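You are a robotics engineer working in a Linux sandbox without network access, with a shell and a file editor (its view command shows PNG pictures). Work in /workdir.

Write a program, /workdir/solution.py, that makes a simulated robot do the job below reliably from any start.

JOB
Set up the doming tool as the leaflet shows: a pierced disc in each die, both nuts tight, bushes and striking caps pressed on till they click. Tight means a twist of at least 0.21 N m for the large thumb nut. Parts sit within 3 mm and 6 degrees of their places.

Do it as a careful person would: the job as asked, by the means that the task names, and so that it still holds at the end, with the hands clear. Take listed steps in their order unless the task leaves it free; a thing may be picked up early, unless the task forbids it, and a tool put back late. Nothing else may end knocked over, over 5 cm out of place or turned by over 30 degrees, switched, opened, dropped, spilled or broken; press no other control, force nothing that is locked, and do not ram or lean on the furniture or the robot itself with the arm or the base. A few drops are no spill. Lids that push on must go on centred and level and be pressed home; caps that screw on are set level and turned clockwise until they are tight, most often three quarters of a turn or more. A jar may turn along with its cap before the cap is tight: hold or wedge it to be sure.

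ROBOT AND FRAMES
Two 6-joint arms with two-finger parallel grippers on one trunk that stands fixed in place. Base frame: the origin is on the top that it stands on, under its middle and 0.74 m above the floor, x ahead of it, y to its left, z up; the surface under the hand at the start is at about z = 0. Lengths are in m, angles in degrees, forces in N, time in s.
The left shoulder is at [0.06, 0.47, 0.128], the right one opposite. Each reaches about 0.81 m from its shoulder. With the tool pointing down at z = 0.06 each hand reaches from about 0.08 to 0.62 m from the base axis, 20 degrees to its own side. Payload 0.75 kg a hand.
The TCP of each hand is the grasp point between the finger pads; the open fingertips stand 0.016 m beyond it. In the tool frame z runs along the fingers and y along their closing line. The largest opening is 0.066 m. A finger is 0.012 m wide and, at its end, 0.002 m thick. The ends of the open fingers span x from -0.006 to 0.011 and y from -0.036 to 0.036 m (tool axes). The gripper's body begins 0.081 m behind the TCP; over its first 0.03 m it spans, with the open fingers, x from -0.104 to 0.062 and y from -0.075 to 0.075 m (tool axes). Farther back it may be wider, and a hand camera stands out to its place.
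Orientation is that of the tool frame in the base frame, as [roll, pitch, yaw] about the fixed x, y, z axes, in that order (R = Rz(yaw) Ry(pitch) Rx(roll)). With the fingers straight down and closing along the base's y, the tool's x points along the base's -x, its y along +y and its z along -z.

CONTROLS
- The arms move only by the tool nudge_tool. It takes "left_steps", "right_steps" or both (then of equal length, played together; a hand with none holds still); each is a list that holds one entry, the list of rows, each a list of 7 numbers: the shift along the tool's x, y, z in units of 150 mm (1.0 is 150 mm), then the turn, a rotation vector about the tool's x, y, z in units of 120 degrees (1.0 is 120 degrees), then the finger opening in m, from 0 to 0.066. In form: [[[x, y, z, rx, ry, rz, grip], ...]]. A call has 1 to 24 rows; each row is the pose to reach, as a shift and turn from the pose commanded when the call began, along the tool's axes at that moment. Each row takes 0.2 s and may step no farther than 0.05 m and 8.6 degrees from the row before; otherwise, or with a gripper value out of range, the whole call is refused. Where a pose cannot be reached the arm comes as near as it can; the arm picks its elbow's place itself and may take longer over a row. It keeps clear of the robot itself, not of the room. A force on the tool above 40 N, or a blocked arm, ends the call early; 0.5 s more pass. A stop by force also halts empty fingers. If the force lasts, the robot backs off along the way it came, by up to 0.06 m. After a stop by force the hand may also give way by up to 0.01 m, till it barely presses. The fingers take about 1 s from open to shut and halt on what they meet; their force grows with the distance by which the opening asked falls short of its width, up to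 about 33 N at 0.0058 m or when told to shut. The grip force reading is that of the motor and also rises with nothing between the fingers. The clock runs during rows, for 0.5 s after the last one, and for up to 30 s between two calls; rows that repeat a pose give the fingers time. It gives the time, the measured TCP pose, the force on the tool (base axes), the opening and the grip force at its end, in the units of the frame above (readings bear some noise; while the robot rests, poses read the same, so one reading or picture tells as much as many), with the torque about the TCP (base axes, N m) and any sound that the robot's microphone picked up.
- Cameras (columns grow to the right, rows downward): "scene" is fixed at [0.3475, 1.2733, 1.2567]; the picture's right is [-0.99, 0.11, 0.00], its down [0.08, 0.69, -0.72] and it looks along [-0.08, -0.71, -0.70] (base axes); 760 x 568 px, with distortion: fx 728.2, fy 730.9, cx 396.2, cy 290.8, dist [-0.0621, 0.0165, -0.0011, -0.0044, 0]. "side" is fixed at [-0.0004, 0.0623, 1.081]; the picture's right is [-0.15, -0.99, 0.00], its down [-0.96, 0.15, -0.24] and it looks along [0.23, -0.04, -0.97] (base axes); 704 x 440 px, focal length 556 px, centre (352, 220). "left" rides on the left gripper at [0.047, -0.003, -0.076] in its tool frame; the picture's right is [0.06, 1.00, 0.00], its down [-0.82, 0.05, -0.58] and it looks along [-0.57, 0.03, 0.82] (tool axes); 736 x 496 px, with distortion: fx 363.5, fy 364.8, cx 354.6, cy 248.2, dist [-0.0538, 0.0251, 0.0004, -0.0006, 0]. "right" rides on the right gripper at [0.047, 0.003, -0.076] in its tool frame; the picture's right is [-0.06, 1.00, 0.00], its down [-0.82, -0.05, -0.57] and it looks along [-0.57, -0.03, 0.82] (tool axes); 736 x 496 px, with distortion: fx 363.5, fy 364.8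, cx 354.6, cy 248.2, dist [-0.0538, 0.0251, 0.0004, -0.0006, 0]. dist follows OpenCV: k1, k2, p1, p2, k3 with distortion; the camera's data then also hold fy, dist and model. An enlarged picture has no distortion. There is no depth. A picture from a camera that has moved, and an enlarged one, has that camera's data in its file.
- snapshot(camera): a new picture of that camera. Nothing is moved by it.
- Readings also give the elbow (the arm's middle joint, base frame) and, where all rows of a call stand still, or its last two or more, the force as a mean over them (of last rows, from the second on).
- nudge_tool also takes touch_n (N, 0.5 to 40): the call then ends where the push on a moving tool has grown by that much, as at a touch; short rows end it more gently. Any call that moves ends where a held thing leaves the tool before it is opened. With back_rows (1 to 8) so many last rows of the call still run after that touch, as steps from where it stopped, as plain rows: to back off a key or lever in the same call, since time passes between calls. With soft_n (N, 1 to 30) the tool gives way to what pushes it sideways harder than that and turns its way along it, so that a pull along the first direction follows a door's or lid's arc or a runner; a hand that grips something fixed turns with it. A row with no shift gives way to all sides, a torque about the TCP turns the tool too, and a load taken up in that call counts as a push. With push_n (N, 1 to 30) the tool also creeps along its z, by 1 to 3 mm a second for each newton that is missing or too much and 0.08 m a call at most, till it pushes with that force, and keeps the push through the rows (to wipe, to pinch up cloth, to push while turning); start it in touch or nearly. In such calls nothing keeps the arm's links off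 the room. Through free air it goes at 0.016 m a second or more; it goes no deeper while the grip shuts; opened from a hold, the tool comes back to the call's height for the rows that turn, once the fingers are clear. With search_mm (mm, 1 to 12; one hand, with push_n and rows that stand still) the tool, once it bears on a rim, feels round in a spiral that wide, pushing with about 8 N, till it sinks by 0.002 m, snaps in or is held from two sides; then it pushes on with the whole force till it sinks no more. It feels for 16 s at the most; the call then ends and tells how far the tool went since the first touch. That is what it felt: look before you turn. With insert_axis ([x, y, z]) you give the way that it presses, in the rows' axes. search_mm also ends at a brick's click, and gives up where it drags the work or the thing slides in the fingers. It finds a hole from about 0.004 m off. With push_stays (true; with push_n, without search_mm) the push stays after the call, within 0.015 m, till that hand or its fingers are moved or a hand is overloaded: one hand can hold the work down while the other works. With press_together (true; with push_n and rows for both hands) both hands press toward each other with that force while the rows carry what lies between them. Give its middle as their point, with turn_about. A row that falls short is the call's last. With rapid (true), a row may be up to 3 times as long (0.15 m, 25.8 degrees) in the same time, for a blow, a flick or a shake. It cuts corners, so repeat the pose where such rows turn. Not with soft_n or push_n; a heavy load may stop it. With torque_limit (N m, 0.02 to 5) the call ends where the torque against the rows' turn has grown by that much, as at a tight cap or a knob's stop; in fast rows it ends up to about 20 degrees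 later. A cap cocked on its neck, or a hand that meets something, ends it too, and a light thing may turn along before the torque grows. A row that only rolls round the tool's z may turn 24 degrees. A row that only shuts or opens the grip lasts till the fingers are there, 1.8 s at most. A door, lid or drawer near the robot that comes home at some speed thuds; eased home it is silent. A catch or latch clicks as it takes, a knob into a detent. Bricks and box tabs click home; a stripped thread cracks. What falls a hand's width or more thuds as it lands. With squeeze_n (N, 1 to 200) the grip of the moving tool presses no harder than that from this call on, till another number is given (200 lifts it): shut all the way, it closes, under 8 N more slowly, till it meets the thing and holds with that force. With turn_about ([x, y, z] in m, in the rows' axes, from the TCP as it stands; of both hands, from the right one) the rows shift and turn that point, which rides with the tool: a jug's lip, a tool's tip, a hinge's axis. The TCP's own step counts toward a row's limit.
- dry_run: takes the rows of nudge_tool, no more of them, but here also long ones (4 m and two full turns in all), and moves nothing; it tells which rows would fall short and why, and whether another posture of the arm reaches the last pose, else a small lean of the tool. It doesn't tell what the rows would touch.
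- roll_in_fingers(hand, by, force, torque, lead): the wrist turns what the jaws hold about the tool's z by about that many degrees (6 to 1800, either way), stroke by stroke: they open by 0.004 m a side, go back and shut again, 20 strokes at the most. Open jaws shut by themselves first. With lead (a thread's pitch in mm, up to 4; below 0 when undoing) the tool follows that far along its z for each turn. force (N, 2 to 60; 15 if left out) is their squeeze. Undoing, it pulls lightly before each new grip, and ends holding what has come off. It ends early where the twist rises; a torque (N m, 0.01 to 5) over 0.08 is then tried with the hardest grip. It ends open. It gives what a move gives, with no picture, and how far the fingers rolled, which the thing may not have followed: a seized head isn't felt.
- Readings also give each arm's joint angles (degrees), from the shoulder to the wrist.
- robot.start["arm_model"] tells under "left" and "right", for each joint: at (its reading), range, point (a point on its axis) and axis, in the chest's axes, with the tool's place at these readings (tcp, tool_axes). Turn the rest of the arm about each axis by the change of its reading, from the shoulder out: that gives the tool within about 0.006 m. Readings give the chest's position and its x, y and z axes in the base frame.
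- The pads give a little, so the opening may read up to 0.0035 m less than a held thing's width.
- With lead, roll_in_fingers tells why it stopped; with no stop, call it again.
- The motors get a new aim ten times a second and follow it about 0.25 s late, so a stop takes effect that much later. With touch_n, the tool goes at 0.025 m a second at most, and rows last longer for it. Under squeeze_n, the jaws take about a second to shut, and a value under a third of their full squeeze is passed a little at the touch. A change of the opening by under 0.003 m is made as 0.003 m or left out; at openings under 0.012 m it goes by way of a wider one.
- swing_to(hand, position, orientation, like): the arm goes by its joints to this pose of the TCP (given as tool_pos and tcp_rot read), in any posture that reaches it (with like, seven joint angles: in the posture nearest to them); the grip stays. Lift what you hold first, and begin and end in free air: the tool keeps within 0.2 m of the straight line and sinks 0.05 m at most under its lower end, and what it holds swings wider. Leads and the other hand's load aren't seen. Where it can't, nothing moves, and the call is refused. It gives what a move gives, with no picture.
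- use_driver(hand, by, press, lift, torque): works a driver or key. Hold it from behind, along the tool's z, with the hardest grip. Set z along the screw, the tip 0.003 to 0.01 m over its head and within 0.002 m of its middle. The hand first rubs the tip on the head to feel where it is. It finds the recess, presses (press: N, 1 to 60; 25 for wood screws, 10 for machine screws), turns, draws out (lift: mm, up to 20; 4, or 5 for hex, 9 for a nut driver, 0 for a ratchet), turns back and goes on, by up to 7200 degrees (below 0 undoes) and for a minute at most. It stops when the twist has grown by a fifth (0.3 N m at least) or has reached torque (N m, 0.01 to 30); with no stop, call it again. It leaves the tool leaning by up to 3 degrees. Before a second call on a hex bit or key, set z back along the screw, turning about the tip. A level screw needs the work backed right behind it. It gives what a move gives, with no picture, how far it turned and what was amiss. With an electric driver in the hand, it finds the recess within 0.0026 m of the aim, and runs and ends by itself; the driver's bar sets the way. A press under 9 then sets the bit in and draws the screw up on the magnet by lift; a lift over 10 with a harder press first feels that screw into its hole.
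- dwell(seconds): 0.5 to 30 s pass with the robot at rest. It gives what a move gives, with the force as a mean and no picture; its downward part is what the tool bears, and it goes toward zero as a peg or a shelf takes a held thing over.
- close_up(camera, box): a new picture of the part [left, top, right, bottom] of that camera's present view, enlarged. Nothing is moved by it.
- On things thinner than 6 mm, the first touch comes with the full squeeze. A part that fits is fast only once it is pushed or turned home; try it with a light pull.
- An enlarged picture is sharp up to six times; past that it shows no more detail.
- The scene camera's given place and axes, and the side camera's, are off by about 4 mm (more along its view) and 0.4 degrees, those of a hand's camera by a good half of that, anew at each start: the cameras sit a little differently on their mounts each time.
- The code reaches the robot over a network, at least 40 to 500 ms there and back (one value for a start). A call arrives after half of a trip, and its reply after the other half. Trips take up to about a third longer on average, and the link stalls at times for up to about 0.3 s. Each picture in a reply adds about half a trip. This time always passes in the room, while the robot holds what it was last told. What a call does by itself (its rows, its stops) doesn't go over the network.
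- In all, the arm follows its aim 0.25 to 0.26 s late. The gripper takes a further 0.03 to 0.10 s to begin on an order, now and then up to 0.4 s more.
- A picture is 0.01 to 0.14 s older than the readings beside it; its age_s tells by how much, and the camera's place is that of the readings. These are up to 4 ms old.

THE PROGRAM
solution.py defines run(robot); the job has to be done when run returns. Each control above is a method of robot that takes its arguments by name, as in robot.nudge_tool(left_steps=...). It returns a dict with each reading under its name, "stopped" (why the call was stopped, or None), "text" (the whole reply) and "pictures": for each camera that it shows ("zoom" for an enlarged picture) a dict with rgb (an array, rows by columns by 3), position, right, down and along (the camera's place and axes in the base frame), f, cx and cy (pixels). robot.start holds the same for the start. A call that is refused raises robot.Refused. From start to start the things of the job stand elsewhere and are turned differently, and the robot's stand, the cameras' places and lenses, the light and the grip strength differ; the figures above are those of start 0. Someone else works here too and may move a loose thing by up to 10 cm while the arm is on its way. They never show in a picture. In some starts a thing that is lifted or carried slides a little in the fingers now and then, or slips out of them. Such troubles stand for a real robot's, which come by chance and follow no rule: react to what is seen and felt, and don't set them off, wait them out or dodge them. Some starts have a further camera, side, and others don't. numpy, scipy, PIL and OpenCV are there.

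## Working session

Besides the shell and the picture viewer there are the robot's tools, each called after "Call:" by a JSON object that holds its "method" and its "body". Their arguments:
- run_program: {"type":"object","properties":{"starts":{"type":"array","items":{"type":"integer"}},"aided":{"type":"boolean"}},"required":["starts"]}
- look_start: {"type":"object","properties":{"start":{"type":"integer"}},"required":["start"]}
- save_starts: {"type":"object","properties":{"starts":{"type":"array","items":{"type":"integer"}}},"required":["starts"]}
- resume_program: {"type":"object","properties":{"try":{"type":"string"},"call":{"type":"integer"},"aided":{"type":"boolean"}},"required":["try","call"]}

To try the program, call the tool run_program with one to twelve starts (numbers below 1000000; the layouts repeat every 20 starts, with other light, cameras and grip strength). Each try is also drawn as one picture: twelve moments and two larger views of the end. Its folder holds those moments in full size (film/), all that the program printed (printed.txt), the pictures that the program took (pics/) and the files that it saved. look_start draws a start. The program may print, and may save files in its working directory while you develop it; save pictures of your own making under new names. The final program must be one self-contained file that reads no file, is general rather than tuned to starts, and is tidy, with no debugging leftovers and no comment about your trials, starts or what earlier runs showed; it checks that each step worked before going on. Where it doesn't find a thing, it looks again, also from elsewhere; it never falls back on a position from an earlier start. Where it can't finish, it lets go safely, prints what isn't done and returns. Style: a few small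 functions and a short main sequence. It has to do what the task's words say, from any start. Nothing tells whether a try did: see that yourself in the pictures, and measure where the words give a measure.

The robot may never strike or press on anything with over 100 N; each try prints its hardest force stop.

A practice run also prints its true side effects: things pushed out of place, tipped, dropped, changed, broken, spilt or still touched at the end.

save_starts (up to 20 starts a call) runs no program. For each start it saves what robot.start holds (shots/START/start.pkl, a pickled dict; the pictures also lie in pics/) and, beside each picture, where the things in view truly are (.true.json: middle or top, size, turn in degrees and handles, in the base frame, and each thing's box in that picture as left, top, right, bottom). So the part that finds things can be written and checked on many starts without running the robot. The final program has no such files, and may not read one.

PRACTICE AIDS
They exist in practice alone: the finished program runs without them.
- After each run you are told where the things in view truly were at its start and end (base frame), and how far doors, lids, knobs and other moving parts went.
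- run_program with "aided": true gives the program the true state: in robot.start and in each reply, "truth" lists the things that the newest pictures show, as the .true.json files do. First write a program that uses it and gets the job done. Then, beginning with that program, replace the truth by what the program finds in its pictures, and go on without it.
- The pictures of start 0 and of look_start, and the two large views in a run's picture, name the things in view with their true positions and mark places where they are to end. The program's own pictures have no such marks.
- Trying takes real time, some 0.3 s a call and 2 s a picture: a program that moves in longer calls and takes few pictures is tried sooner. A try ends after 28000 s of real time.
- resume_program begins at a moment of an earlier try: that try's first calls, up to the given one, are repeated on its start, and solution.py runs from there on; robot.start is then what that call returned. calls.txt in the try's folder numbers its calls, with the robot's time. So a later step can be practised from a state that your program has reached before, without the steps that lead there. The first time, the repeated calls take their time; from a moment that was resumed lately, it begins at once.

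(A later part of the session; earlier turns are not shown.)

```bash
cd /workdir && cat src/30_shapes.py src/40_vision.py
```

```text
# ---------------------------------------------------------------- shapes

class Shape:
    """Turned solids on upright axes, with an optional block and loose lines. Sizes are given in mm."""

    def __init__(self, *profiles, at=(0,), block=None, holes=(), lines=()):
        self.block = None if block is None else np.array([[-block[0] / 2, -block[1] / 2, 0],
                                                          [block[0] / 2, block[1] / 2, block[2]]]) * MM
        self.holes = np.array(holes) * MM
        edges, walls = [straight_edge(*np.array(line) * MM, ORIGIN) for line in lines], []
        for profile, x in zip(profiles, np.array(at) * MM):
            corners = np.array(profile) * MM
            sides = np.roll(corners, -1, 0) - corners
            outward = unit(sides[:, ::-1] * [1, -1])
            walls += [(x, *corner, side[0], side[1] or 1e-5) for corner, side in zip(corners, sides)]
            edges += [round_edge(x, *corner, normal)
                      for corner, normal in zip(corners, unit(outward + np.roll(outward, 1, 0))) if corner[0]]
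        if block:
            corners = self.block[1] * [[1, 1, 1], [-1, 1, 1], [-1, -1, 1], [1, -1, 1]]
            for a, b in zip(corners, np.roll(corners, 1, 0)):
                out = unit((a + b) * [1, 1, 0])
                edges += [straight_edge(a, b, out + Z), straight_edge(a * [1, 1, 0], b * [1, 1, 0], out - Z)]
            edges += [round_edge(x, r, self.block[1, 2], (-1, 1)) for x, r in self.holes]
        self.walls = np.reshape(walls, (-1, 5))
        self.edges = np.concatenate(edges, axis=1)
        low, high = self.edges[0].min(0), self.edges[0].max(0)
        self.height, self.radius = high[2], high[1]
        self.middle, self.extent = (low + high) / 2, norm(high - low) / 2
        if block:
            self.flesh = self.edges[0] * [0.9, 0.9, 0] + self.height * Z
        elif profiles:
            core = (corners + corners.mean(0)) / 2
            self.flesh = np.vstack([round_edge(0, r, z, (0, 0))[0, ::3] for r, z in core])

    def outline(self, eye):
        """Points and directions of the edges and silhouettes that face an eye at this place."""
        edges = [self.edges]
        for x, r, z, _, rise in self.walls[(self.walls[:, 4] > 3 * MM) & (self.walls[:, 3] == 0)]:
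            spread = np.arccos(min(1, r / np.hypot(eye[0] - x, eye[1])))
            for angle in np.arctan2(eye[1], eye[0] - x) + np.array([spread, -spread]):
                out = np.array([np.cos(angle), np.sin(angle), 0])
                edges.append(straight_edge(x * X + r * out + z * Z, x * X + r * out + (z + rise) * Z, out))
        points, tangents, normals = np.concatenate(edges, axis=1)
        seen = ~self.hides(eye, points + 0.15 * MM * normals)
        return points[seen], tangents[seen]

    def hides(self, eye, points):
        """Which of these points the solid hides from the eye."""
        ray = eye - points
        x, r, z, widen, rise = self.walls.T[:, :, None]
        dx, dy, dz = points[:, 0] - x, points[:, 1], points[:, 2] - z
        here, rate = r + widen / rise * dz, widen / rise * ray[:, 2]
        a, b = ray[:, 0] ** 2 + ray[:, 1] ** 2 - rate ** 2, ray[:, 0] * dx + ray[:, 1] * dy - rate * here
        with np.errstate(all="ignore"):
            t = (np.sqrt(b * b - a * (dx * dx + dy * dy - here * here)) * [[[1]], [[-1]]] - b) / a
            covered = ((t > 0) & (t < 1) & (abs((dz + t * ray[:, 2]) / rise - 0.5) < 0.5)).any((0, 1))
            if self.block is not None:
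                t = (self.block[:, None] - points) / ray
                ends = np.array([np.maximum(t.min(0).max(1), 0), np.minimum(t.max(0).min(1), 1)])
                inside, spots = ends[0] < ends[1], (points + ends[..., None] * ray)[..., :2]
                for x, r in self.holes:
                    inside &= norm(spots - [x, 0], axis=-1).max(0) > r
                covered |= inside
        return covered


def straight_edge(a, b, normal):
    count = int(np.clip(norm(b - a) / (2 * MM), 3, 50))
    points = a + (b - a) * (np.arange(count)[:, None] + 0.5) / count
    return np.array(np.broadcast_arrays(points, unit(b - a), unit(normal)))


def round_edge(x, r, z, normal):
    angle = np.linspace(0, 2 * np.pi, int(np.clip(np.pi * r / MM, 14, 64)), endpoint=False)
    out = np.c_[np.cos(angle), np.sin(angle), 0 * angle]
    return np.array([x * X + r * out + z * Z, np.cross(Z, out), normal[0] * out + normal[1] * Z])


def tube(inner, outer, top, bottom=0):
    return [(inner, bottom), (outer, bottom), (outer, top), (inner, top)]


RING = [(28.8, 17.2), (34.1, 17.2), (34.1, 23.5), (30.3, 23.5), (28.8, 21)]
POST = [(0, 17.2), (6, 17.2), (6, 67), (4, 67), (4, 90), (3, 91), (0, 91)]
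SHAPES = {
    "left board": Shape(block=(250, 220, 9)),
    "right board": Shape(block=(250, 240, 9)),
    "bolster": Shape(RING, RING, POST, POST, at=(36, -36, 98, -98), block=(239.5, 79.2, 17.2)),
    "plate": Shape(block=(228, 57.7, 10), holes=((36, 22.3), (-36, 22.3), (98, 6.3), (-98, 6.3))),
    "die": Shape([(0, 0), (27.9, 0), (27.9, 30), (23, 30), (21.1, 28.3), (18.6, 28.3), (0, 20)]),
    "disc": Shape(tube(19.4, 20.45, 0.9)),
    "sleeve": Shape(tube(6.3, 11.7, 41.6)),
    "washer": Shape([(4.3, 0), (11.7, 0), (11.7, 4), (5.6, 4), (4.3, 2.8)]),
    "nut": Shape(tube(4, 14.7, 15)),
    "bush": Shape([(18.5, 0), (21.8, 0), (21.8, 9.2), (26.4, 9.2), (26.4, 21.7), (20.4, 21.7), (18.5, 19.7)]),
    "punch": Shape([(0, 0), (18.05, 5), (18.05, 61.3), (8, 61.7), (8, 68.1), (6.4, 69.7), (0, 69.7)]),
    "cap": Shape([(0, 0), (19, 0), (19, 15.6), (0, 19)]),
    "holder": Shape(tube(18.4, 24.8, 22.6)),
    "disc stand": Shape(tube(0, 11, 14)),
    "washer stand": Shape(tube(0, 7, 10)),
    "sleeve peg": Shape(tube(0, 5, 15)),
    "nut peg": Shape(tube(0, 3, 8)),
}
FINGER_EDGE = np.array([[15, 17, -17.2], [8.78, 0.14, 16.8], [-1.13, -0.16, 16], [-13, 3.25, -15]])
FINGER_SHADOWS = (np.array([*FINGER_EDGE, [19.5, 29, -41], [0, 60, -45], [-40, 60, -45], [-28.5, 7.6, -55]]),
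                  np.array([[32.5, 5, -52], [32.5, 70, -52], [5, 10, -60], [5, 70, -60]]))


def both_fingers(points, opening):
    """Points given for one finger in mm from its inner face, placed on both fingers at this opening."""
    one = points + [0, opening / MM / 2, 0]
    return one, one * [1, -1, 1]


class Thing:
    def __init__(self, kind, frame):
        self.kind, self.shape, self.frame = kind, SHAPES[kind], frame

    @property
    def middle(self):
        return apply(self.frame, self.shape.middle)

    @property
    def lowest(self):
        return apply(self.frame, self.shape.edges[0])[:, 2].min()

    @property
    def solid(self):
        """Bodies that enclose it: (frame at the middle, half length, half width, half height, corner radius)."""
        shape, bodies = self.shape, []
        if shape.block is not None:
            bodies.append((shape.block.mean(0), *(shape.block[1] - shape.block.mean(0)), 0))
        for x, r, z, widen, rise in shape.walls[(shape.walls[:, 4] > 0.5 * MM) & (shape.walls[:, 3] >= 0)]:
            bodies.append(([x, 0, z + rise / 2], 0, 0, rise / 2, r + widen))
        return [(self.frame @ pose(position=middle), *sizes) for middle, *sizes in bodies]


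class Group:
    """Several things seen as one rigid shape, in the frame of the first."""

    def __init__(self, things):
        self.members = [Thing(thing.kind, inv(things[0].frame) @ thing.frame) for thing in things]
        self.middle = things[0].shape.middle

    def outline(self, eye):
        edges = []
        for member in self.members:
            points, tangents = member.shape.outline(apply(inv(member.frame), eye))
            points = apply(member.frame, points)
            seen = ~hidden(eye, points, [other for other in self.members if other is not member])
            edges.append([points[seen], tangents[seen] @ member.frame[:3, :3].T])
        return np.concatenate(edges, axis=1)


def hidden(eye, points, things):
    """Which of these points the things hide from the eye."""
    rays, result = unit(points - eye), np.zeros(len(points), bool)
    for thing in things:
        toward = thing.middle - eye
        near = ~result & ((rays @ toward) ** 2 > toward @ toward - thing.shape.extent ** 2)
        if near.any():
            back = inv(thing.frame)
            result[near] = thing.shape.hides(apply(back, eye), apply(back, points[near] - 2 * MM * rays[near]))
    return result


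def distance(points, bodies):
    """Distance from each point to the nearest of these bodies; below zero inside one."""
    nearest = np.full(points.shape[:-1], np.inf)
    for frame, length, width, height, radius in bodies:
        local = abs((points - frame[:3, 3]) @ frame[:3, :3]) - [length, width, height]
        side = corner_distance(local[..., 0], local[..., 1]) - radius
        nearest = np.minimum(nearest, corner_distance(side, local[..., 2]))
    return nearest


def corner_distance(a, b):
    return np.hypot(np.maximum(a, 0), np.maximum(b, 0)) + np.minimum(np.maximum(a, b), 0)
# ---------------------------------------------------------------- pictures

class Picture:
    """A picture of a hand camera, as log brightness and two log colour ratios."""

    def __init__(self, arm, data):
        self.arm, self.opening = arm, arm.opening
        self.joints = arm.inverse(camera_pose(data) @ inv(arm.given_mount))
        self.focal = np.float32([data["f"], data.get("fy", data["f"])])
        self.centre = np.float32([data["cx"], data["cy"]]) - 0.5
        self.lens = data.get("dist", np.zeros(5))
        red, green, blue = cv2.split(np.log(cv2.GaussianBlur(data["rgb"].astype(np.float32), (0, 0), 0.8) + 6))
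        self.image = cv2.merge([(red + green + blue) / 3, 2.5 * (red - green), 2 * (blue - green)])
        self.place_camera()
        self.mask_fingers()

    def place_camera(self):
        self.camera = self.arm.forward(self.joints + self.arm.offset) @ self.arm.mount

    @cached_property
    def edge_tensor(self):
        """For each pixel, the strength and direction of the edge there."""
        smooth = cv2.GaussianBlur(self.image, (0, 0), 1.2)
        gx, gy = cv2.Sobel(smooth, -1, 1, 0) / 8, cv2.Sobel(smooth, -1, 0, 1) / 8
        xx, xy, yy = (cv2.transform(product, np.ones((1, 3))) for product in (gx * gx, gx * gy, gy * gy))
        return cv2.merge([xx, xy, yy]) * (self.clear / (xx + yy + 0.035 ** 2))[..., None]

    def mask_fingers(self):
        self.clear = np.zeros(self.image.shape[:2], np.uint8)
        self.clear[1:-1, 1:-1] = 1
        for finger in (half for shadow in FINGER_SHADOWS for half in both_fingers(shadow, self.opening)):
            corners = apply(inv(self.arm.mount), finger * MM)
            pixels = corners[:, :2] / corners[:, 2:] * self.focal + self.centre
            cv2.fillConvexPoly(self.clear, cv2.convexHull(pixels.astype(np.int32)), 0)
        self.clear = cv2.erode(self.clear, np.ones((7, 7)))

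    def without(self, things):
        """The mask of the pixels that show neither the fingers nor these things."""
        clear = self.clear.copy()
        for frame, length, width, height, radius in (body for thing in things for body in thing.solid):
            ring = round_edge(0, radius + MM, 0, (0, 0))[0]
            rim = ring + np.sign(ring) * [length, width, 0]
            corners = apply(inv(self.camera) @ frame, np.vstack([rim - height * Z, rim + height * Z]))
            if corners[:, 2].min() > 0:
                cv2.fillConvexPoly(clear, cv2.convexHull(self.pixels(corners).astype(np.int32)), 0)
        return clear

    def pixels(self, points):
        """Where points in the camera's frame appear; far outside for those that it can't see."""
        depth = np.maximum(points[..., 2], 1e-3)
        a, b = np.clip(points[..., 0] / depth, -1.5, 1.5), np.clip(points[..., 1] / depth, -1.5, 1.5)
        k1, k2, p1, p2, _ = map(float, self.lens)
        square = a * a + b * b
        gain = 1 + square * (k1 + k2 * square) + 2 * (p1 * b + p2 * a)
        return np.stack([a * gain + p2 * square, b * gain + p1 * square], -1) * self.focal + self.centre

    def in_view(self, points, others=()):
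        """Which of these world points the picture shows, past the fingers and these other things."""
        seen = sample(self.clear, self.pixels(apply(inv(self.camera), points))) > 0
        seen[seen] = ~hidden(self.camera[:3, 3], points[seen], others)
        return seen

    def nearness(self, point):
        """How well the picture shows the surroundings of this point."""
        return self.in_view(point + box_of_shifts(20, 10)).mean() / norm(point - self.camera[:3, 3])

    def outline(self, shape, frame, others=()):
        """The edge points, with their directions, that a shape at this pose shows; in the shape's frame."""
        points, tangents = shape.outline(apply(inv(frame), self.camera[:3, 3]))
        seen = self.in_view(apply(frame, points), others)
        return points[seen], tangents[seen]

    def find_edges(self, points, tangents, reach, image=None):
        """Near each point (camera frame), the likeliest edge across its tangent: pixel, normal and strength."""
        pixels = self.pixels(points)
        along = unit(self.pixels(points + 1e-4 * tangents) - pixels)
        normal = along[:, ::-1] * [-1, 1]
        steps = np.arange(-1.5 * reach - 1, 1.5 * reach + 1.1, 0.5)
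        line = pixels[:, None] + steps[:, None] * normal[:, None]
        profile = sum(sample(self.image if image is None else image, line + side * along[:, None])
                      for side in (-1.5, 0, 1.5)) / 3
        slope = norm(np.atleast_3d(profile[:, 2:] - profile[:, :-2]), axis=-1)
        before, at, after = slope[:, :-2], slope[:, 1:-1], slope[:, 2:]
        strength = (at / (at + 0.06)) ** 2 * (at >= after) * (at > before)
        strength *= sample(self.clear, line[:, 2:-2])
        best = np.arange(len(points)), (strength * np.exp(-0.5 * (steps[2:-2] / reach) ** 2)).argmax(1)
        fine = np.clip((before - after)[best] / np.minimum((before - 2 * at + after)[best], -1e-9), -1, 1)
        return pixels + (steps[2:-2][best[1]] + fine / 4)[:, None] * normal, normal, strength[best]

    def edge_score(self, points, tangents, shifts):
        """How many of the points (camera frame) lie on a matching edge, for each shift of them all."""
        a, b = unit(self.pixels(points + 1e-4 * tangents) - self.pixels(points)).T
        weights = np.c_[b * b - a * a / 2, -3 * a * b, a * a - b * b / 2].astype(np.float32)
        values = sample(self.edge_tensor, self.pixels(np.float32(shifts)[:, None] + np.float32(points)))
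        return values.reshape(len(shifts), -1) @ weights.ravel()


def sample(image, pixels):
    flat = pixels.astype(np.float32).reshape(len(pixels), -1, 2)
    values = cv2.remap(image, flat, None, cv2.INTER_LINEAR) if flat.size else np.zeros(0, image.dtype)
    return values.reshape(pixels.shape[:-1] + image.shape[2:])


def refine(sights, frames, size, reaches, images=None):
    """Fit unknowns x (in units of their expected spread) to the edges in pictures.

    sights: (picture, points, tangents); frames(x): for each sight the pose of its points in the camera's frame.
    Returns x and, for each sight, how well each point lies on an edge."""
    x = np.zeros(size)
    start = frames(x)
    rates = np.array([[np.r_[b[:3, 3] - a[:3, 3], turn_vector(b[:3, :3] @ a[:3, :3].T)] / 0.01
                       for a, b in zip(start, frames(0.01 * e))] for e in np.eye(size)]).transpose(1, 2, 0)
    for reach in reaches:
        found = [picture.find_edges(apply(frame, points), tangents @ frame[:3, :3].T, reach, images and images[picture])
                 for (picture, points, tangents), frame in zip(sights, frames(x))]
        for _ in range(2):
            matrix, gradient, fits = np.eye(size), x.copy(), []
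            for (picture, points, _), (edge, normal, strength), frame, rate in zip(sights, found, frames(x), rates):
                seen = apply(frame, points)
                error = ((picture.pixels(seen) - edge) * normal).sum(1)
                pull = np.c_[normal, -(normal * seen[:, :2]).sum(1) / seen[:, 2]] * picture.focal[0] / seen[:, 2:]
                rows = np.c_[pull, np.cross(seen - frame[:3, 3], pull)] @ rate
                weight = strength / (1 + (error / (0.4 * reach)) ** 2) ** 2 / max(1, 0.4 * reach) ** 2
                matrix += rows.T @ (weight[:, None] * rows)
                gradient += rows.T @ (weight * error)
                fits.append(np.minimum(strength / 0.2, 1) * np.exp(-(error / 1.1) ** 4))
            x = x - np.linalg.solve(matrix, gradient)
    return x, fits


def scan(pictures, shape, frame, shifts, others=()):
    """The share of the shape's outline that lies on edges, for each of these world shifts of its pose."""
    total, count = np.zeros(len(shifts)), 20
    for picture in pictures:
        points, tangents = picture.outline(shape, frame, others)
        if len(points):
            view, thin = inv(picture.camera), slice(None, None, 1 + len(points) // 90)
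            seen = view @ frame
            total += picture.edge_score(apply(seen, points[thin]), tangents[thin] @ seen[:3, :3].T,
                                        shifts @ view[:3, :3].T)
            count += len(points[thin])
    return total / count - 0.002 * norm(shifts, axis=1) / MM


def fit(pictures, shape, frame, spread, others=(), reaches=(3, 2, 1.5)):
    """The shape's pose fitted to the pictures' edges, and the share of its outline that then lies on one.

    spread: 6 x n, the twists about the shape's middle by which the pose may be off."""
    sights = [(picture, *picture.outline(shape, frame, others)) for picture in pictures]
    sights = [sight for sight in sights if len(sight[1]) > 5]
    if not sights:
        return frame, 0.0
    views, centred = [inv(sight[0].camera) for sight in sights], frame @ pose(position=shape.middle)

    def placed(x):
        return nudged(centred, spread @ x) @ pose(position=-shape.middle)

    x, fits = refine(sights, lambda x: [view @ placed(x) for view in views], spread.shape[1], reaches)
    fits = np.concatenate(fits)
    return placed(x), fits.sum() / (len(fits) + 15)


def spread(shift, rise, lean, spin=0):
    """Expected errors of a pose: sideways and upward in mm, leaning and spinning in degrees."""
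    return np.diag([shift * MM, shift * MM, rise * MM, lean * DEG, lean * DEG, spin * DEG])


def box_of_shifts(reach, step, rises=(0,)):
    side = np.arange(-reach, reach + step / 2, step)
    return np.stack(np.meshgrid(side, side, rises), -1).reshape(-1, 3) * MM
```

```bash
cd /workdir && cat src/50_calibrate.py src/60_find.py
```

```text
# ---------------------------------------------------------------- calibration

# Ranges of log brightness, log(R/G) and log(B/G), each relative to the table's.
COLOURS = {
    "left board": [(-0.7, 2), (0.18, 0.5), (-0.42, -0.04)],
    "bolster": [(-1.3, 0.5), (-0.02, 0.18), (0.07, 0.4)],
    "plate": [(-1.3, 2), (-0.2, 0.04), (0.12, 0.5)],
    "die": [(-0.6, 2), (0.03, 0.2), (0.02, 0.22)],
    "disc": [(-0.6, 2), (0.05, 0.28), (-0.1, 0.2)],
    "sleeve": [(-3, 2), (0.74, 3), (-0.4, 0.3)],
    "nut": [(-1.2, 2), (0.03, 0.5), (-1.3, -0.3)],
    "bush": [(-1.5, 2), (0.42, 0.85), (-0.8, -0.24)],
    "cap": [(-1.2, 2), (0.03, 0.46), (-3, -0.42)],
}
COLOURS["right board"] = COLOURS["left board"]
COLOURS["washer"] = COLOURS["punch"] = COLOURS["die"]
FINGERTIP = np.array([4, 0, 16]) * MM
MOUNT_SPREAD = np.repeat([4 * MM, 0.25 * DEG], 3)
OFFSET_SPREAD = np.array([0.3, 1, 1, 4, 3, 4]) * DEG
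FLAT_SPREAD = np.array([20 * MM, 20 * MM, 0.2 * MM, 0.05 * DEG, 0.05 * DEG, 8 * DEG])


def likeness(picture, colours, name):
    """How well pixel values of this picture fit a named colour, from 0 to 1."""
    values = (colours - picture.arm.table_colour) / np.float32([1, 2.5, 2])
    low, high = np.float32(COLOURS[name]).T
    inside = np.minimum(values - low, high - values) / np.float32([0.2, 0.05, 0.05])
    return np.clip(inside.min(-1) + 0.5, 0, 1)


def table_grid(x_range, y_range, z, step):
    return np.stack(np.meshgrid(np.arange(*x_range, step), np.arange(*y_range, step), z, indexing="ij"), -1).squeeze()


def learn_table_colour(arm, pictures):
    """The table is the greenest large thing in view; all colours are judged against it."""
    grid, colours = table_grid((0.1, 0.44), (-0.6, 0.6), 0, 0.005), []
    for picture in pictures:
        pixels = picture.pixels(apply(inv(picture.camera), grid))
        colours.append(sample(picture.image, pixels)[sample(picture.clear, pixels) > 0])
    colours = np.vstack(colours)
    arm.table_colour = np.median(colours[abs(colours[:, 1] - np.percentile(colours[:, 1], 22)) < 0.1], axis=0)


def mosaic(pictures, points, name, hidden=()):
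    """The share of the pictures that show this colour at these points, and how many pictures show them at all."""
    total = count = 0
    for picture in pictures:
        pixels = picture.pixels(apply(inv(picture.camera), points))
        clear = sample(picture.without(hidden), pixels)
        total = total + clear * likeness(picture, sample(picture.image, pixels), name)
        count = count + clear
    return total / np.maximum(count, 1), count


def find_slab(pictures, kind, y_range, headings, z=0.0):
    """Roughly where a large oblong thing lies, by its colour."""
    step, (length, width, height) = 0.004, SHAPES[kind].block[1] * [2, 2, 1]
    grid = table_grid((0.04, 0.56), (y_range[0] - 0.16, y_range[1] + 0.16), z + height, step)
    share, count = mosaic(pictures, grid, kind)
    evidence = ((share - 0.4) * (count > 0)).astype(np.float32)
    a, b = np.mgrid[-38:39, -38:39] * step
    best = []
    for heading in headings:
        along, across = a * np.cos(heading) + b * np.sin(heading), b * np.cos(heading) - a * np.sin(heading)
        beyond = np.maximum(abs(along) - length / 2, abs(across) - width / 2)
        score = cv2.filter2D(evidence, -1, np.float32(2 * (beyond < 0) - 1 * (beyond < 0.016)))[30:-30, 40:-40]
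        spot = np.unravel_index(score.argmax(), score.shape)
        best.append((score[spot], heading, *grid[30:-30, 40:-40][spot][:2]))
    _, heading, x, y = max(best)
    return Thing(kind, pose(turn(heading * Z), [x, y, z]))


def calibrate_mount(arm, pictures):
    """Find where the hand camera truly sits, from the outline of its open fingers."""
    picture, opening = pictures[0], np.mean([each.opening for each in pictures])
    lines = [line for finger in both_fingers(FINGER_EDGE, opening) for line in zip(finger, finger[1:])]
    points, tangents, _ = Shape(lines=lines).edges
    blend = np.log(sum(np.exp(each.image[..., 0]) for each in pictures))
    dark = cv2.GaussianBlur(np.float32(blend < np.median(blend[picture.clear > 0]) - 0.55), (0, 0), 2)
    picture.clear[:] = 1
    for image, reaches in (dark, (40, 24, 12, 6)), (blend, (3, 2, 1.5)):
        x, _ = refine([(picture, points, tangents)], lambda x: [inv(nudged(arm.mount, x * MOUNT_SPREAD))],
                      6, reaches, {picture: image})
        arm.mount = nudged(arm.mount, x * MOUNT_SPREAD)
    for each in pictures:
        each.place_camera()
        each.mask_fingers()


def calibrate_joints(pictures, landmarks, reaches, images=None):
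    """Fit the joint offsets, the cameras' turn about the fingertips and the landmarks to all pictures at once."""
    arms = list(dict.fromkeys(picture.arm for picture in pictures))
    before = [(arm.offset, arm.mount) for arm in arms], [thing.frame for thing in landmarks]
    sights = [(picture, *picture.outline(thing.shape, thing.frame, set(landmarks) - {thing}), thing)
              for picture in pictures for thing in landmarks]
    sights = [sight for sight in sights if len(sight[1]) > 15]

    def place(x):
        for arm, (offset, mount), change in zip(arms, before[0], x[:9 * len(arms)].reshape(-1, 9)):
            arm.offset = offset + change[:6] * OFFSET_SPREAD
            arm.mount = pose(turn(change[6:] * 0.1 * DEG), FINGERTIP) @ shifted(mount, -FINGERTIP)
        for thing, frame, change in zip(landmarks, before[1], x[9 * len(arms):].reshape(-1, 6)):
            thing.frame = nudged(frame, change * FLAT_SPREAD)
        for picture in pictures:
            picture.place_camera()
        return [inv(sight[0].camera) @ sight[3].frame for sight in sights]

    x, fits = refine([sight[:3] for sight in sights], place, 9 * len(arms) + 6 * len(landmarks), reaches, images)
    place(x)
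    return np.concatenate(fits).mean()


def calibrate_arm(arm, pictures):
    """Calibrate one arm on the parts board before it and on the bolster, and return these two."""
    learn_table_colour(arm, pictures)
    calibrate_mount(arm, pictures)
    board = find_slab(pictures, arm.side + " board", np.sort(arm.sign * np.array([0.08, 0.48])),
                      np.arange(-12, 13, 3) * DEG)
    woods = {}
    for picture in pictures:
        wood = cv2.morphologyEx(likeness(picture, picture.image, board.kind), cv2.MORPH_CLOSE, np.ones((31, 31)))
        woods[picture] = cv2.GaussianBlur(cv2.morphologyEx(wood, cv2.MORPH_OPEN, np.ones((9, 9))), (0, 0), 2)
    for reaches in (40, 30), (20, 12, 8):
        calibrate_joints(pictures, [board], reaches, woods)
    calibrate_joints(pictures, [board], (6, 4, 3))
    beside = board.frame[1, 3] - arm.sign * 0.275
    bolster = find_slab(pictures, "bolster", (beside - 0.09, beside + 0.09), np.arange(0, 180, 4) * DEG)
    for reaches in (10, 6), (4, 3):
        calibrate_joints(pictures, [board, bolster], reaches)
    return board, bolster


def join_arms(arms, landmarks, pictures):
    """Swing each arm, with what it has found, about its shoulder till both agree on the bolster's place."""
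    (_, left), (_, right) = landmarks
    levers = [np.cross(Z, bolster.middle - arm.shoulder)[:2] for arm, (_, bolster) in zip(arms, landmarks)]
    swings = np.linalg.solve(np.array(levers).T * [1, -1], (right.middle - left.middle)[:2])
    for arm, things, swing in zip(arms, landmarks, swings):
        arm.offset = arm.offset + swing * np.eye(6)[0]
        for thing in things:
            thing.frame = pose(turn(swing * Z), arm.shoulder) @ shifted(thing.frame, -arm.shoulder)
    for picture in pictures:
        picture.place_camera()
# ---------------------------------------------------------------- finding parts

REVERSIBLE = "sleeve", "nut", "washer", "disc", "plate"
FLAT = "disc", "washer"
SURE = 1.15
RESTING_HEIGHTS = {"disc": (0, 9, 23), "washer": (0, 9, 19)}
LOOKALIKES = ("bolster", "die", "punch", "disc", "washer"), ("cap", "nut"), ("sleeve",), ("bush",)
GOOD_LOOK = {"die": 0.48, "punch": 0.48, "disc": 0.5, "washer": 0.55}


def with_axis(shape, axis, middle):
    """The pose of a turned part with this axis and middle."""
    tip = np.arccos(np.clip(axis[2], -1, 1)) * unit(np.cross(Z, axis) + 1e-9 * X)
    return pose(turn(tip), middle) @ pose(position=-shape.middle)


def colour_match(pictures, thing, others):
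    """The share of the part's body that shows the part's colour in the pictures."""
    points, total, count = apply(thing.frame, thing.shape.flesh), 0, 3
    for picture in pictures:
        seen = points[picture.in_view(points, others)]
        pixels = picture.pixels(apply(inv(picture.camera), seen))
        total += likeness(picture, sample(picture.image, pixels), thing.kind).sum() if len(seen) else 0
        count += len(seen)
    return total / count


def piercing(pictures, disc, others):
    """How thickly the pictures show edges on the face of a disc."""
    points, values = apply(disc.frame, box_of_shifts(12, 2)), [np.zeros(20)]
    for picture in pictures:
        seen = points[picture.in_view(points, others)]
        if len(seen):
            values.append(sample(picture.edge_tensor, picture.pixels(apply(inv(picture.camera), seen)))[:, ::2].sum(1))
    return np.concatenate(values).mean()


def colour_spots(pictures, kind, others, area):
    """Places where the pictures agree on a lump of this part's colour that no other thing explains, best first."""
    shape, step = SHAPES[kind], 0.004
    grid = table_grid(*area, np.arange(0.003, 0.02 + max(shape.height, shape.radius), 0.006), step)
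    alike = [other for other in others if any(other.kind in family and kind in family for family in LOOKALIKES)]
    share, count = mosaic(pictures, grid.reshape(len(grid), -1, 3), kind, alike)
    share = (share * np.minimum(count / 2.5, 1)).reshape(grid.shape[:3])
    width = shape.radius / step
    lump = gaussian_filter(share, (0.6 * width, 0.6 * width, 0.6), mode="nearest")
    lump -= 0.8 * gaussian_filter(share, (1.6 * width, 1.6 * width, 0.6), mode="nearest")
    peaks = (lump == maximum_filter(lump, (int(1.5 * width) | 1,) * 2 + (30,))) & (lump > 0.06)
    return grid[peaks][np.argsort(-lump[peaks])]


def best_pose(pictures, kind, frames, shifts, others, tries=1, doubt=None):
    """Of these poses, each shifted about, the one that fits the pictures best.

    The part's `score` is above 1 where edges and colour surely bear it out; `evidence` weighs it against rivals."""
    shape, scored, parts = SHAPES[kind], [], []
    doubt = spread(3, 2, 0.5 if kind in FLAT else 5) if doubt is None else doubt
    for frame in frames:
        scores = scan(pictures, shape, frame, shifts, others)
        scored.append((scores.max(), shifted(frame, shifts[scores.argmax()])))
    for _, frame in sorted(scored, key=lambda pair: -pair[0])[:tries]:
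        for reaches in (4, 3), (2, 1.5):
            frame, sharp = fit(pictures, shape, frame, doubt, others, reaches)
        part = Thing(kind, frame)
        edges = (sharp + scan(pictures, shape, frame, ORIGIN[None], others)[0]) / 2
        part.score = edges / GOOD_LOOK.get(kind, 0.6) * min(1, 0.3 + colour_match(pictures, part, others) / 0.6)
        if kind == "disc":
            part.score *= min(1, piercing(pictures, part, others) / 0.5)
        part.evidence = (part.score - 0.6) * sum(len(p.outline(shape, frame, others)[0]) for p in pictures)
        parts.append(part)
    return best(parts)


def best(parts):
    return max(parts, key=lambda part: part.evidence)


def tipped(shape, axis, middle, tilts):
    """Poses about this middle with the axis tipped to all sides by these angles, some 20 degrees apart."""
    base = with_axis(shape, axis, middle)[:3, :3]
    return [with_axis(shape, base @ turn(around * Z) @ turn(tilt * DEG * Y) @ Z, middle) for tilt in tilts
            for around in np.linspace(0, 2 * np.pi, round(1 + 18 * np.sin(tilt * DEG)), endpoint=False)]


def polish(pictures, part, others):
    """The part's pose, after trying whether it truly leans otherwise or lies the other way round."""
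    for _ in range(3):
        axis, shifts = part.frame[:3, 2], box_of_shifts(4, 2, (-2.5, 0, 2.5, 5))
        rivals = [best_pose(pictures, part.kind, tipped(part.shape, axis, part.middle, (12, 24)), shifts, others, 3)]
        if part.kind not in REVERSIBLE:
            flipped = tipped(part.shape, -axis, part.middle, (0,))
            rivals.append(best_pose(pictures, part.kind, flipped, box_of_shifts(10, 2), others))
        if best(rivals).evidence < part.evidence * (1.25 if part.kind in FLAT else 1.05):
            break
        part = best(rivals)
    return part


def find_parts(pictures, kind, wanted, others, area):
    """Up to `wanted` parts of this kind that are not among the others."""
    shape, parts = SHAPES[kind], []
    spots = colour_spots(pictures, kind, others, area)[:wanted + 5]
    views = [sorted(pictures, key=lambda picture: -picture.nearness(spot))[:4] for spot in spots]
    for spot, near in zip(spots, views):
        frames = [pose(position=[*spot[:2], z * MM]) for z in RESTING_HEIGHTS.get(kind, (0, 9))]
        parts.append(best_pose(near, kind, frames, box_of_shifts(12, 2), others))
        if parts[-1].score > 0.9:
            parts[-1] = polish(near, parts[-1], others)
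    for index, (spot, near) in enumerate(zip(spots, views)):
        sure = apart([part for part in parts if part.score > SURE])
        if len(sure) < wanted and not any(distance(spot, part.solid) < 5 * MM for part in sure):
            frames = tipped(shape, Z, spot, (22, 45, 68, 90, 115, 150, 180)[:4 if kind in REVERSIBLE else 7])
            frames = [shifted(frame, (0.003 - Thing(kind, frame).lowest) * Z) for frame in frames]
            lying = best_pose(near, kind, frames, box_of_shifts(12, 3, (-3, 1, 5)), others, 5)
            parts[index] = best([parts[index], polish(near, lying, others) if lying.score > 0.65 else lying])
    find_parts.trials = list(zip(parts, spots))
    return apart([part for part in parts if part.score > 0.85])[:wanted]


def apart(parts):
    """These parts, best first, without those that overlap a better one."""
    kept = []
    for part in sorted(parts, key=lambda part: -part.score):
        if all(distance(apply(part.frame, part.shape.flesh), other.solid).min() > 0 for other in kept):
            kept.append(part)
    return kept
```

```bash
cd /workdir && cat src/70_bench.py src/75_plan.py src/80_handle.py
```

```text
# ---------------------------------------------------------------- the bench

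# Places from which a hand looks at its board: x, y from the board's middle, z, heading and pitch.
VIEWS = [(0.20, 0, 0.23, 0, -10), (0.31, 0.11, 0.23, -90, -8), (0.38, 0, 0.24, -165, -10),
         (0.29, -0.14, 0.21, -88, -5), (0.21, -0.17, 0.21, 5, -10), (0.32, -0.13, 0.22, 75, -8)]
FIXTURES = {
    "left board": [("disc stand", 5, 0), ("disc stand", 5, 75), ("washer stand", -60, -30), ("washer stand", -60, 85),
                   ("sleeve peg", 5, -78), ("sleeve peg", -55, -78), ("nut peg", -102, -50), ("nut peg", -102, 45)],
    "right board": [("holder", 88, 0), ("holder", 88, 85)],
}


class Bench:
    """The arms and all that is known of the things before them."""

    def __init__(self, robot):
        self.arms = [Arm(robot, "left"), Arm(robot, "right")]
        self.active = self.arms[0]
        self.fixed, self.loose, self.assembly, self.pictures = [], [], [], []

    def use(self, arm):
        """Give the room over the table to this arm, and park the other."""
        if arm is not self.active:
            self.park()
            self.active = arm

    def park(self):
        arm = self.active
        self.travel(arm, pose(hand_axes(0), [0.28, 0.56 * arm.sign, 0.22]))

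    def things(self, *leave_out):
        return [thing for thing in self.assembly + self.fixed + self.loose if thing not in leave_out]

    @property
    def far_edge(self):
        return self.fixed[0].frame[0, 3] + 0.125

    @property
    def surroundings(self):
        """Bodies to keep out of: the leaflet, what stands behind it, and the robot's own column."""
        slope = pose(turn(29 * DEG * Y), [self.far_edge + 0.01, 0, 0]) @ pose(position=0.5 * X)
        return [(slope, 0.5, 1, 0.5, 0), (pose(position=[self.far_edge + 0.575, 0, 0]), 0.5, 1, 1, 0),
                (pose(position=[0, -0.03, 0]), 0.01, 0.08, 1, 0.05)]

    def obstacles(self, place, *leave_out):
        """The bodies that a hand at this place could meet."""
        near = [thing for thing in self.things(*leave_out) if norm(thing.middle - place) < 0.18 + thing.shape.extent]
        return [body for thing in near for body in thing.solid] + self.surroundings

    def travel(self, arm, goal, held=None):
        """Carry the hand, and what it holds, over all that stands on the way to this pose."""
        start = arm.tool
        way = np.linspace(start[:2, 3], goal[:2, 3], 12)
        tops = [apply(body[0], body[3] * Z)[2] + (body[4] if abs(body[0][2, 2]) < 0.9 else 0)
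                for thing in self.things(held) for body in thing.solid
                if norm(way - body[0][:2, 3], axis=1).min() < 0.15 + body[1]]
        points = hand_points(arm.opening)[0]
        if held:
            points = np.vstack([points, apply(inv(start) @ held.frame, held.shape.edges[0])])
        ends = [shifted(end, max(0, max(tops, default=0.03) + 0.02 - apply(end, points)[:, 2].min()) * Z)
                for end in (start, goal)]
        inward = [shifted(end, min(0, self.far_edge - 0.08 - end[0, 3]) * X) if self.fixed else end for end in ends]
        arm.move(*[within_reach(arm, stop) for stop in (ends[0], *inward, ends[1])])
        arm.move(goal, step=0.015)

    def survey(self):
        """Look at both boards and the bolster, calibrate the arms on them, and find the parts."""
        found = {}
        for arm in self.arms[::-1]:
            self.use(arm)
            arm.move(pose(hand_axes(0), [0.3, 0.275 * arm.sign - 0.045, 0.27]))
            pictures = [arm.look()]
            learn_table_colour(arm, pictures)
            board = find_slab(pictures, arm.side + " board", np.sort(arm.sign * np.array([0.1, 0.46])), [0])
            pictures += look_round(arm, board.frame[1, 3])
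            found[arm] = calibrate_arm(arm, pictures)
            self.pictures += pictures
        (left, bolster), (right, _) = landmarks = [found[arm] for arm in self.arms]
        join_arms(self.arms, landmarks, self.pictures)
        calibrate_joints(self.pictures, [left, right, bolster], (4, 3, 2))
        self.assembly = [bolster]
        self.fixed = [left, right] + [Thing(kind, board.frame @ pose(position=np.array([x, y, 9]) * MM))
                                      for board in (left, right) for kind, x, y in FIXTURES[board.kind]]
        self.search("plate", self.pictures)
        for kind in "sleeve", "bush", "cap", "nut", "die", "punch", "disc", "washer":
            self.search(kind, self.pictures)

    def search(self, kind, pictures):
        """Add the missing parts of this kind that the pictures show."""
        wanted = (1 if kind == "plate" else 2) - sum(thing.kind == kind for thing in self.things())
        left, right = self.fixed[:2]
        area = (0.09, self.far_edge + 0.025), (right.frame[1, 3] - 0.17, left.frame[1, 3] + 0.15)
        if kind == "plate":
            plate = find_slab(pictures, kind, (area[1][0], right.frame[1, 3] + 0.1), np.arange(0, 180, 4) * DEG, 0.021)
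            for reaches in (8, 5), (3, 2):
                plate.frame, share = fit(pictures, plate.shape, plate.frame, spread(4, 2, 1, 3), reaches=reaches)
            self.loose += [plate] if share > 0.4 else []
        else:
            self.loose += find_parts(pictures, kind, wanted, self.things(), area)


def look_round(arm, middle):
    """Pictures from all sides of the strip of the table about this y."""
    pictures = []
    for x, y, z, heading, pitch in VIEWS:
        axes = hand_axes(heading * DEG * arm.sign, pitch * DEG)
        arm.move(within_reach(arm, pose(axes, [x, middle + y * arm.sign, z])))
        pictures.append(arm.look())
    return pictures


def within_reach(arm, tool):
    """This pose, drawn toward the shoulder or pushed from it as far as the arm needs."""
    inward = unit((arm.shoulder - tool[:3, 3]) * [1, 1, 0])
    options = [shifted(tool, step * inward) for step in sorted(np.arange(-20, 41) * 0.004, key=abs)]
    return next((option for option in options if arm.margin(option) > -2 * DEG), tool)
# ---------------------------------------------------------------- choosing grasps

# Width, height of the grip above the part's foot, and how far the fingertips reach past it, in mm.
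GRIPS = {"die": (55.8, 19, 9), "disc": (40.9, 0.5, 2.5), "sleeve": (23.4, 27, 9), "plate": (57.7, 5, 10),
         "washer": (23.4, 2, 4.5), "nut": (29.4, 8, 6), "bush": (52.8, 16, 5), "punch": (36.1, 48, 8),
         "cap": (38, 8.5, 6)}
FINGER_LEVELS = [(16, -1.1, 8.8), (10, -3, 11), (2, -6, 13.5), (-8, -10, 16), (-20, -15, 18), (-32, -20, 20),
                 (-45, -25, 23), (-58, -31, 32)]
DETOUR = 2.5
STANDOFF = pose(position=-0.045 * Z)


def hand_points(opening):
    """Points on the hand in the tool's frame, and the room that each of them needs."""
    finger = np.array([(x, y, z) for z, low, high in FINGER_LEVELS for x in np.linspace(low, high, 3)
                       for y in (0, min(26, 2.4 + 0.42 * (16 - z)))])
    boxes = [((-25, 0, 25), np.linspace(-77, 77, 7), (-81, -110)), ((43, 62), (-10, 10), (-81, -102)),
             ((-110, -85, -60), (-30, 0, 30), (-100, -145)), ((-30, 30), (-30, 30), (-140, -170, -200))]
    body = [np.stack(np.meshgrid(*box), -1).reshape(-1, 3) for box in boxes]
    points = np.vstack([*both_fingers(finger, opening), *body]) * MM
    return points, np.interp(points[:, 2], [-0.08, 0.016], [0.008, 0])


def tilt(frame):
    """The angle between a frame's z axis and the vertical."""
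    return np.arccos(min(1, abs(frame[2, 2])))


def open_for(kind):
    return min(WIDE_OPEN, (GRIPS[kind][0] + 14) * MM)


def grasps(part):
    """Poses of the tool in the part's frame, for each pitch that may serve as the part lies."""
    _, height, depth = GRIPS[part.kind]
    lean = np.arccos(np.clip(part.frame[2, 2], -1, 1)) / DEG
    pitches = [pitch for pitch in range(-140, 141, 10) if abs(abs(pitch) - lean) <= (40 if lean < 20 else 56)]
    depth = min(depth, apply(part.frame, height * MM * Z)[2] / MM - 1)
    pad = np.array([0 if part.kind == "nut" else 4, 0, 16 - depth]) * MM
    return [pose(hand_axes(0, pitch * DEG), height * MM * Z) @ pose(position=-pad) for pitch in pitches]


def best_stance(bench, arm, part, frame, grasp, rise):
    """The cost and the tool's pose of the best way to hold the part at this pose, with `rise` of room above it."""
    spins = np.arange(0, 360, 180 if part.kind == "plate" else 15) * DEG
    tools = [frame @ pose(spin) @ grasp for spin in turn(spins[:, None] * Z)]
    points, room = hand_points(open_for(part.kind))
    bodies, best_cost, best_tool = bench.obstacles(frame[:3, 3], part), np.inf, None
    options = []
    for tool in tools:
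        if tool[2, 2] < -np.cos(58 * DEG) and abs(tool[2, 1]) < 0.45 and arm.margin(tool) > 0:
            stops = tool, tool @ STANDOFF, shifted(tool, rise * Z)
            margin = min(map(arm.margin, stops))
            cost = ((tilt(tool) / (30 * DEG)) ** 2 + 8 * tool[2, 1] ** 2 + max(0, 1 - margin / (15 * DEG)) ** 2
                    + 0.3 * (arm.inverse(tool)[5] / np.pi) ** 2)
            if margin > 0:
                options.append((cost, stops))
    for cost, stops in sorted(options, key=lambda option: option[0]):
        if cost < best_cost:
            cloud = np.array([apply(stop, points) for stop in stops])
            gap = np.minimum(distance(cloud, bodies), cloud[..., 2] + MM) - room
            cost += 2 * np.clip(1 - gap[:, room > MM].min() / (8 * MM), 0, 1) ** 2 + 4 * max(0, -gap.min() / MM)
            if cost < best_cost and gap.min() > -3 * MM:
                best_cost, best_tool = cost, stops[0]
    return best_cost, best_tool


Leg = namedtuple("Leg", "cost arm frame tool goal", defaults=(np.inf, None, None, None, None))


def ways_to_pick(bench, part):
    ways, frames = [], [part.frame]
    if part.kind in REVERSIBLE and tilt(part.frame) > 50 * DEG:
        frames.append(part.frame @ pose(turn(np.pi * X), part.shape.height * Z))
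    for arm, frame in product(bench.arms, frames):
        for grasp in grasps(Thing(part.kind, frame)):
            cost, tool = best_stance(bench, arm, part, frame, grasp, 0.03)
            ways += [Leg(cost, arm, frame, tool)] * (tool is not None)
    return sorted(ways, key=lambda way: way.cost)


def best_leg(bench, part, ways, goal, rise, straight=False):
    """Of these ways to pick the part, the best one for setting it down at the goal."""
    chosen = Leg()
    for way in ways:
        grasp = inv(way.frame) @ way.tool
        if way.cost < chosen.cost and (tilt(grasp) < DEG or not straight):
            cost = way.cost + best_stance(bench, way.arm, part, goal, grasp, rise)[0]
            chosen = way._replace(cost=cost, goal=goal) if cost < chosen.cost else chosen
    return chosen


def free_spots(bench, part):
    """Clear places on the table, those first that both arms reach best."""
    spots = table_grid((0.12, bench.far_edge - 0.04), (-0.3, 0.3), 0.006, 0.02).reshape(-1, 3)
    room = distance(spots, [body for thing in bench.things(part) for body in thing.solid] + bench.surroundings)
    room -= part.shape.radius
    cost = np.max([norm(spots - arm.shoulder, axis=1) for arm in bench.arms], 0) - 2 * np.minimum(room, 0.035)
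    chosen = []
    for spot in spots[room > 0.012][np.argsort(cost[room > 0.012])]:
        if len(chosen) < 6 and all(norm(spot[:2] - other[:2]) > 0.035 for other in chosen):
            chosen.append(spot * [1, 1, 0])
    return chosen


def plan(bench, part, seat, rise):
    """The next leg of the part's way to its seat: straight there, or to a place where it can be gripped anew."""
    ways, straight = ways_to_pick(bench, part), part.kind == "nut"
    chosen = best_leg(bench, part, ways, seat, rise, straight)
    frame = part.frame
    for spot in free_spots(bench, part):
        if chosen.cost > DETOUR + ways[0].cost:
            leg = best_leg(bench, part, ways, pose(position=spot), 0.03)
            if leg.cost + DETOUR < chosen.cost:
                part.frame = leg.goal
                cost = leg.cost + DETOUR + best_leg(bench, part, ways_to_pick(bench, part), seat, rise, straight).cost
                part.frame = frame
                chosen = leg._replace(cost=cost) if cost < chosen.cost else chosen
    return chosen
# ---------------------------------------------------------------- handling

class Setback(Exception):
    """A step went wrong in a way that calls for a new look and a new try."""


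def follow(bench, picture, part):
    """Where this picture shows a part that ought to be at or near its known place; None if it doesn't."""
    seen = best_pose([picture], part.kind, [part.frame], box_of_shifts(7, 1), bench.things(part), 1, spread(2, 1, 1.5, 2))
    return seen


def pick(bench, part, leg):
    """Grip the part as planned, after a close look. Returns the tool's pose in the part's frame."""
    arm, grasp, width = leg.arm, inv(leg.frame) @ leg.tool, GRIPS[part.kind][0] * MM
    bench.use(arm)
    arm.grip, part.frame = open_for(part.kind), leg.frame
    bench.travel(arm, leg.tool @ STANDOFF)
    seen = follow(bench, arm.look(), part)
    note("pick", arm, part, seen.frame, seen.score)
    if seen.score < 0.8:
        raise Setback("it isn't where it was")
    part.frame = seen.frame
    tool = part.frame @ grasp
    arm.move(tool @ pose(position=-0.02 * Z), shifted(tool, 0.007 * Z), step=0.012)
    arm.settle(tool[:3, 3], tolerance=1.2 * MM)
    grasp = inv(part.frame) @ arm.tool
    arm.set_grip(0, SQUEEZE.get(part.kind, 200))
    note("grip", arm, part)
    if abs(arm.opening - width + 1.5 * MM) > 3.5 * MM:
        raise Setback("the fingers missed it")
    grasp = shifted(grasp, grasp[:3, 1] * (grasp[:3, 1] @ -grasp[:3, 3]))
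    arm.move(shifted(arm.tool, 0.03 * Z), step=0.01)
    part.frame = arm.tool @ inv(grasp)
    return grasp


SQUEEZE = {"disc": 4, "washer": 10}


def see_in_hand(picture, part, grasp):
    """The tool's pose in the held part's frame, as the picture shows it."""
    tool = picture.arm.tool
    axes = np.kron(np.eye(2), tool[:3, :3])
    frame = tool @ inv(grasp)
    shifts = np.arange(-4, 5)[:, None] * MM * tool[:3, 0]
    frame = shifted(frame, shifts[scan([picture], part.shape, frame, shifts).argmax()])
    for reaches in (5, 3), (2, 1.5):
        frame, share = fit([picture], part.shape, frame, axes @ np.diag([1 * MM, 0.3 * MM, 0.4 * MM, 0.3 * DEG, 2 * DEG, 0.3 * DEG]),
                           reaches=reaches)
    note("hand", picture.arm, part, frame, share)
    part.frame = frame
    return inv(frame) @ tool


def see_assembly(bench, picture, *held):
    """Move the known assembly to where the picture shows it. Returns how well it shows."""
    group, frame, others = Group(bench.assembly), bench.assembly[0].frame, [*held, *bench.loose]
    shifts = box_of_shifts(5, 1)
    seen = shifted(frame, shifts[scan([picture], group, frame, shifts, others).argmax()])
    for reaches in (4, 3), (2, 1.5):
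        seen, share = fit([picture], group, seen, spread(1, 0.3, 0.02, 0.15), others, reaches)
    note("assembly", picture.arm, bench.assembly[0], seen, share)
    for thing in bench.assembly:
        thing.frame = seen @ inv(frame) @ thing.frame
    return share


def aligned(goal, grasp, tool):
    """The tool's pose that holds the part at the goal, turned as nearly like this pose as may be."""
    across = goal[:3, :3].T @ tool[:3, 1]
    spin = np.arctan2(across[1], across[0]) - np.arctan2(grasp[1, 1], grasp[0, 1])
    return goal @ pose(turn(spin * Z)) @ grasp


def put(bench, arm, part, grasp, seat, entry):
    """Bring the held part over its seat, line it up by sight and lower it."""
    local = inv(bench.assembly[0].frame) @ seat
    _, tool = best_stance(bench, arm, part, seat, grasp, entry + 0.01)
    bench.travel(arm, shifted(tool, (entry + 0.016) * Z), part)
    for gap in 0.008, 0.003:
        picture = arm.look()
        grasp = see_in_hand(picture, part, grasp)
        if seat[2, 3] > 0.01:
            see_assembly(bench, picture, part)
        seat = bench.assembly[0].frame @ local
        tool = seat @ pose(turn(np.pi * Z * ((seat @ grasp)[:3, 0] @ tool[:3, 0] < 0))) @ grasp if part.kind == "plate" else aligned(seat, grasp, tool)
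        mouth = inv(grasp)[:3, 3]
        if gap > 0.005:
            arm.move(shifted(tool, (entry + gap) * Z), step=0.006)
        else:
            arm.settle(seat[:3, 3] + (entry + gap) * Z, mouth)
        note("settled", arm, part, shifted(tool, (entry + gap) * Z))
    ok = lower(arm, part, seat[:3, 3], mouth, entry)
    part.frame = seat
    return mouth


def lower(arm, part, seat, mouth, entry):
    """Let the held part down, gently where it enters. Returns how far above its seat it comes to a stop."""
    height, stalls = (apply(arm.tool, mouth) - seat)[2], 0
    while stalls < 2 and height > 0.5 * MM:
        step = (4 + 3 * stalls) * MM if height > entry - 4 * MM or stalls else 14 * MM
        arm.creep(seat + max(height - step, -(2 + 2 * stalls) * MM) * Z, mouth, free=False)
        before, height = height, (apply(arm.tool, mouth) - seat)[2]
        stalls = stalls + 1 if before - height < 1 * MM else 0
        note("lower", arm, part, pose(arm.tool[:3, :3], seat) @ pose(position=-mouth))
    return height


def release(arm, part):
    tool = arm.tool
    arm.move(tool, free=False)
    arm.set_grip(min(open_for(part.kind), arm.opening + 0.012))
    arm.move(tool @ STANDOFF, step=0.015)
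```

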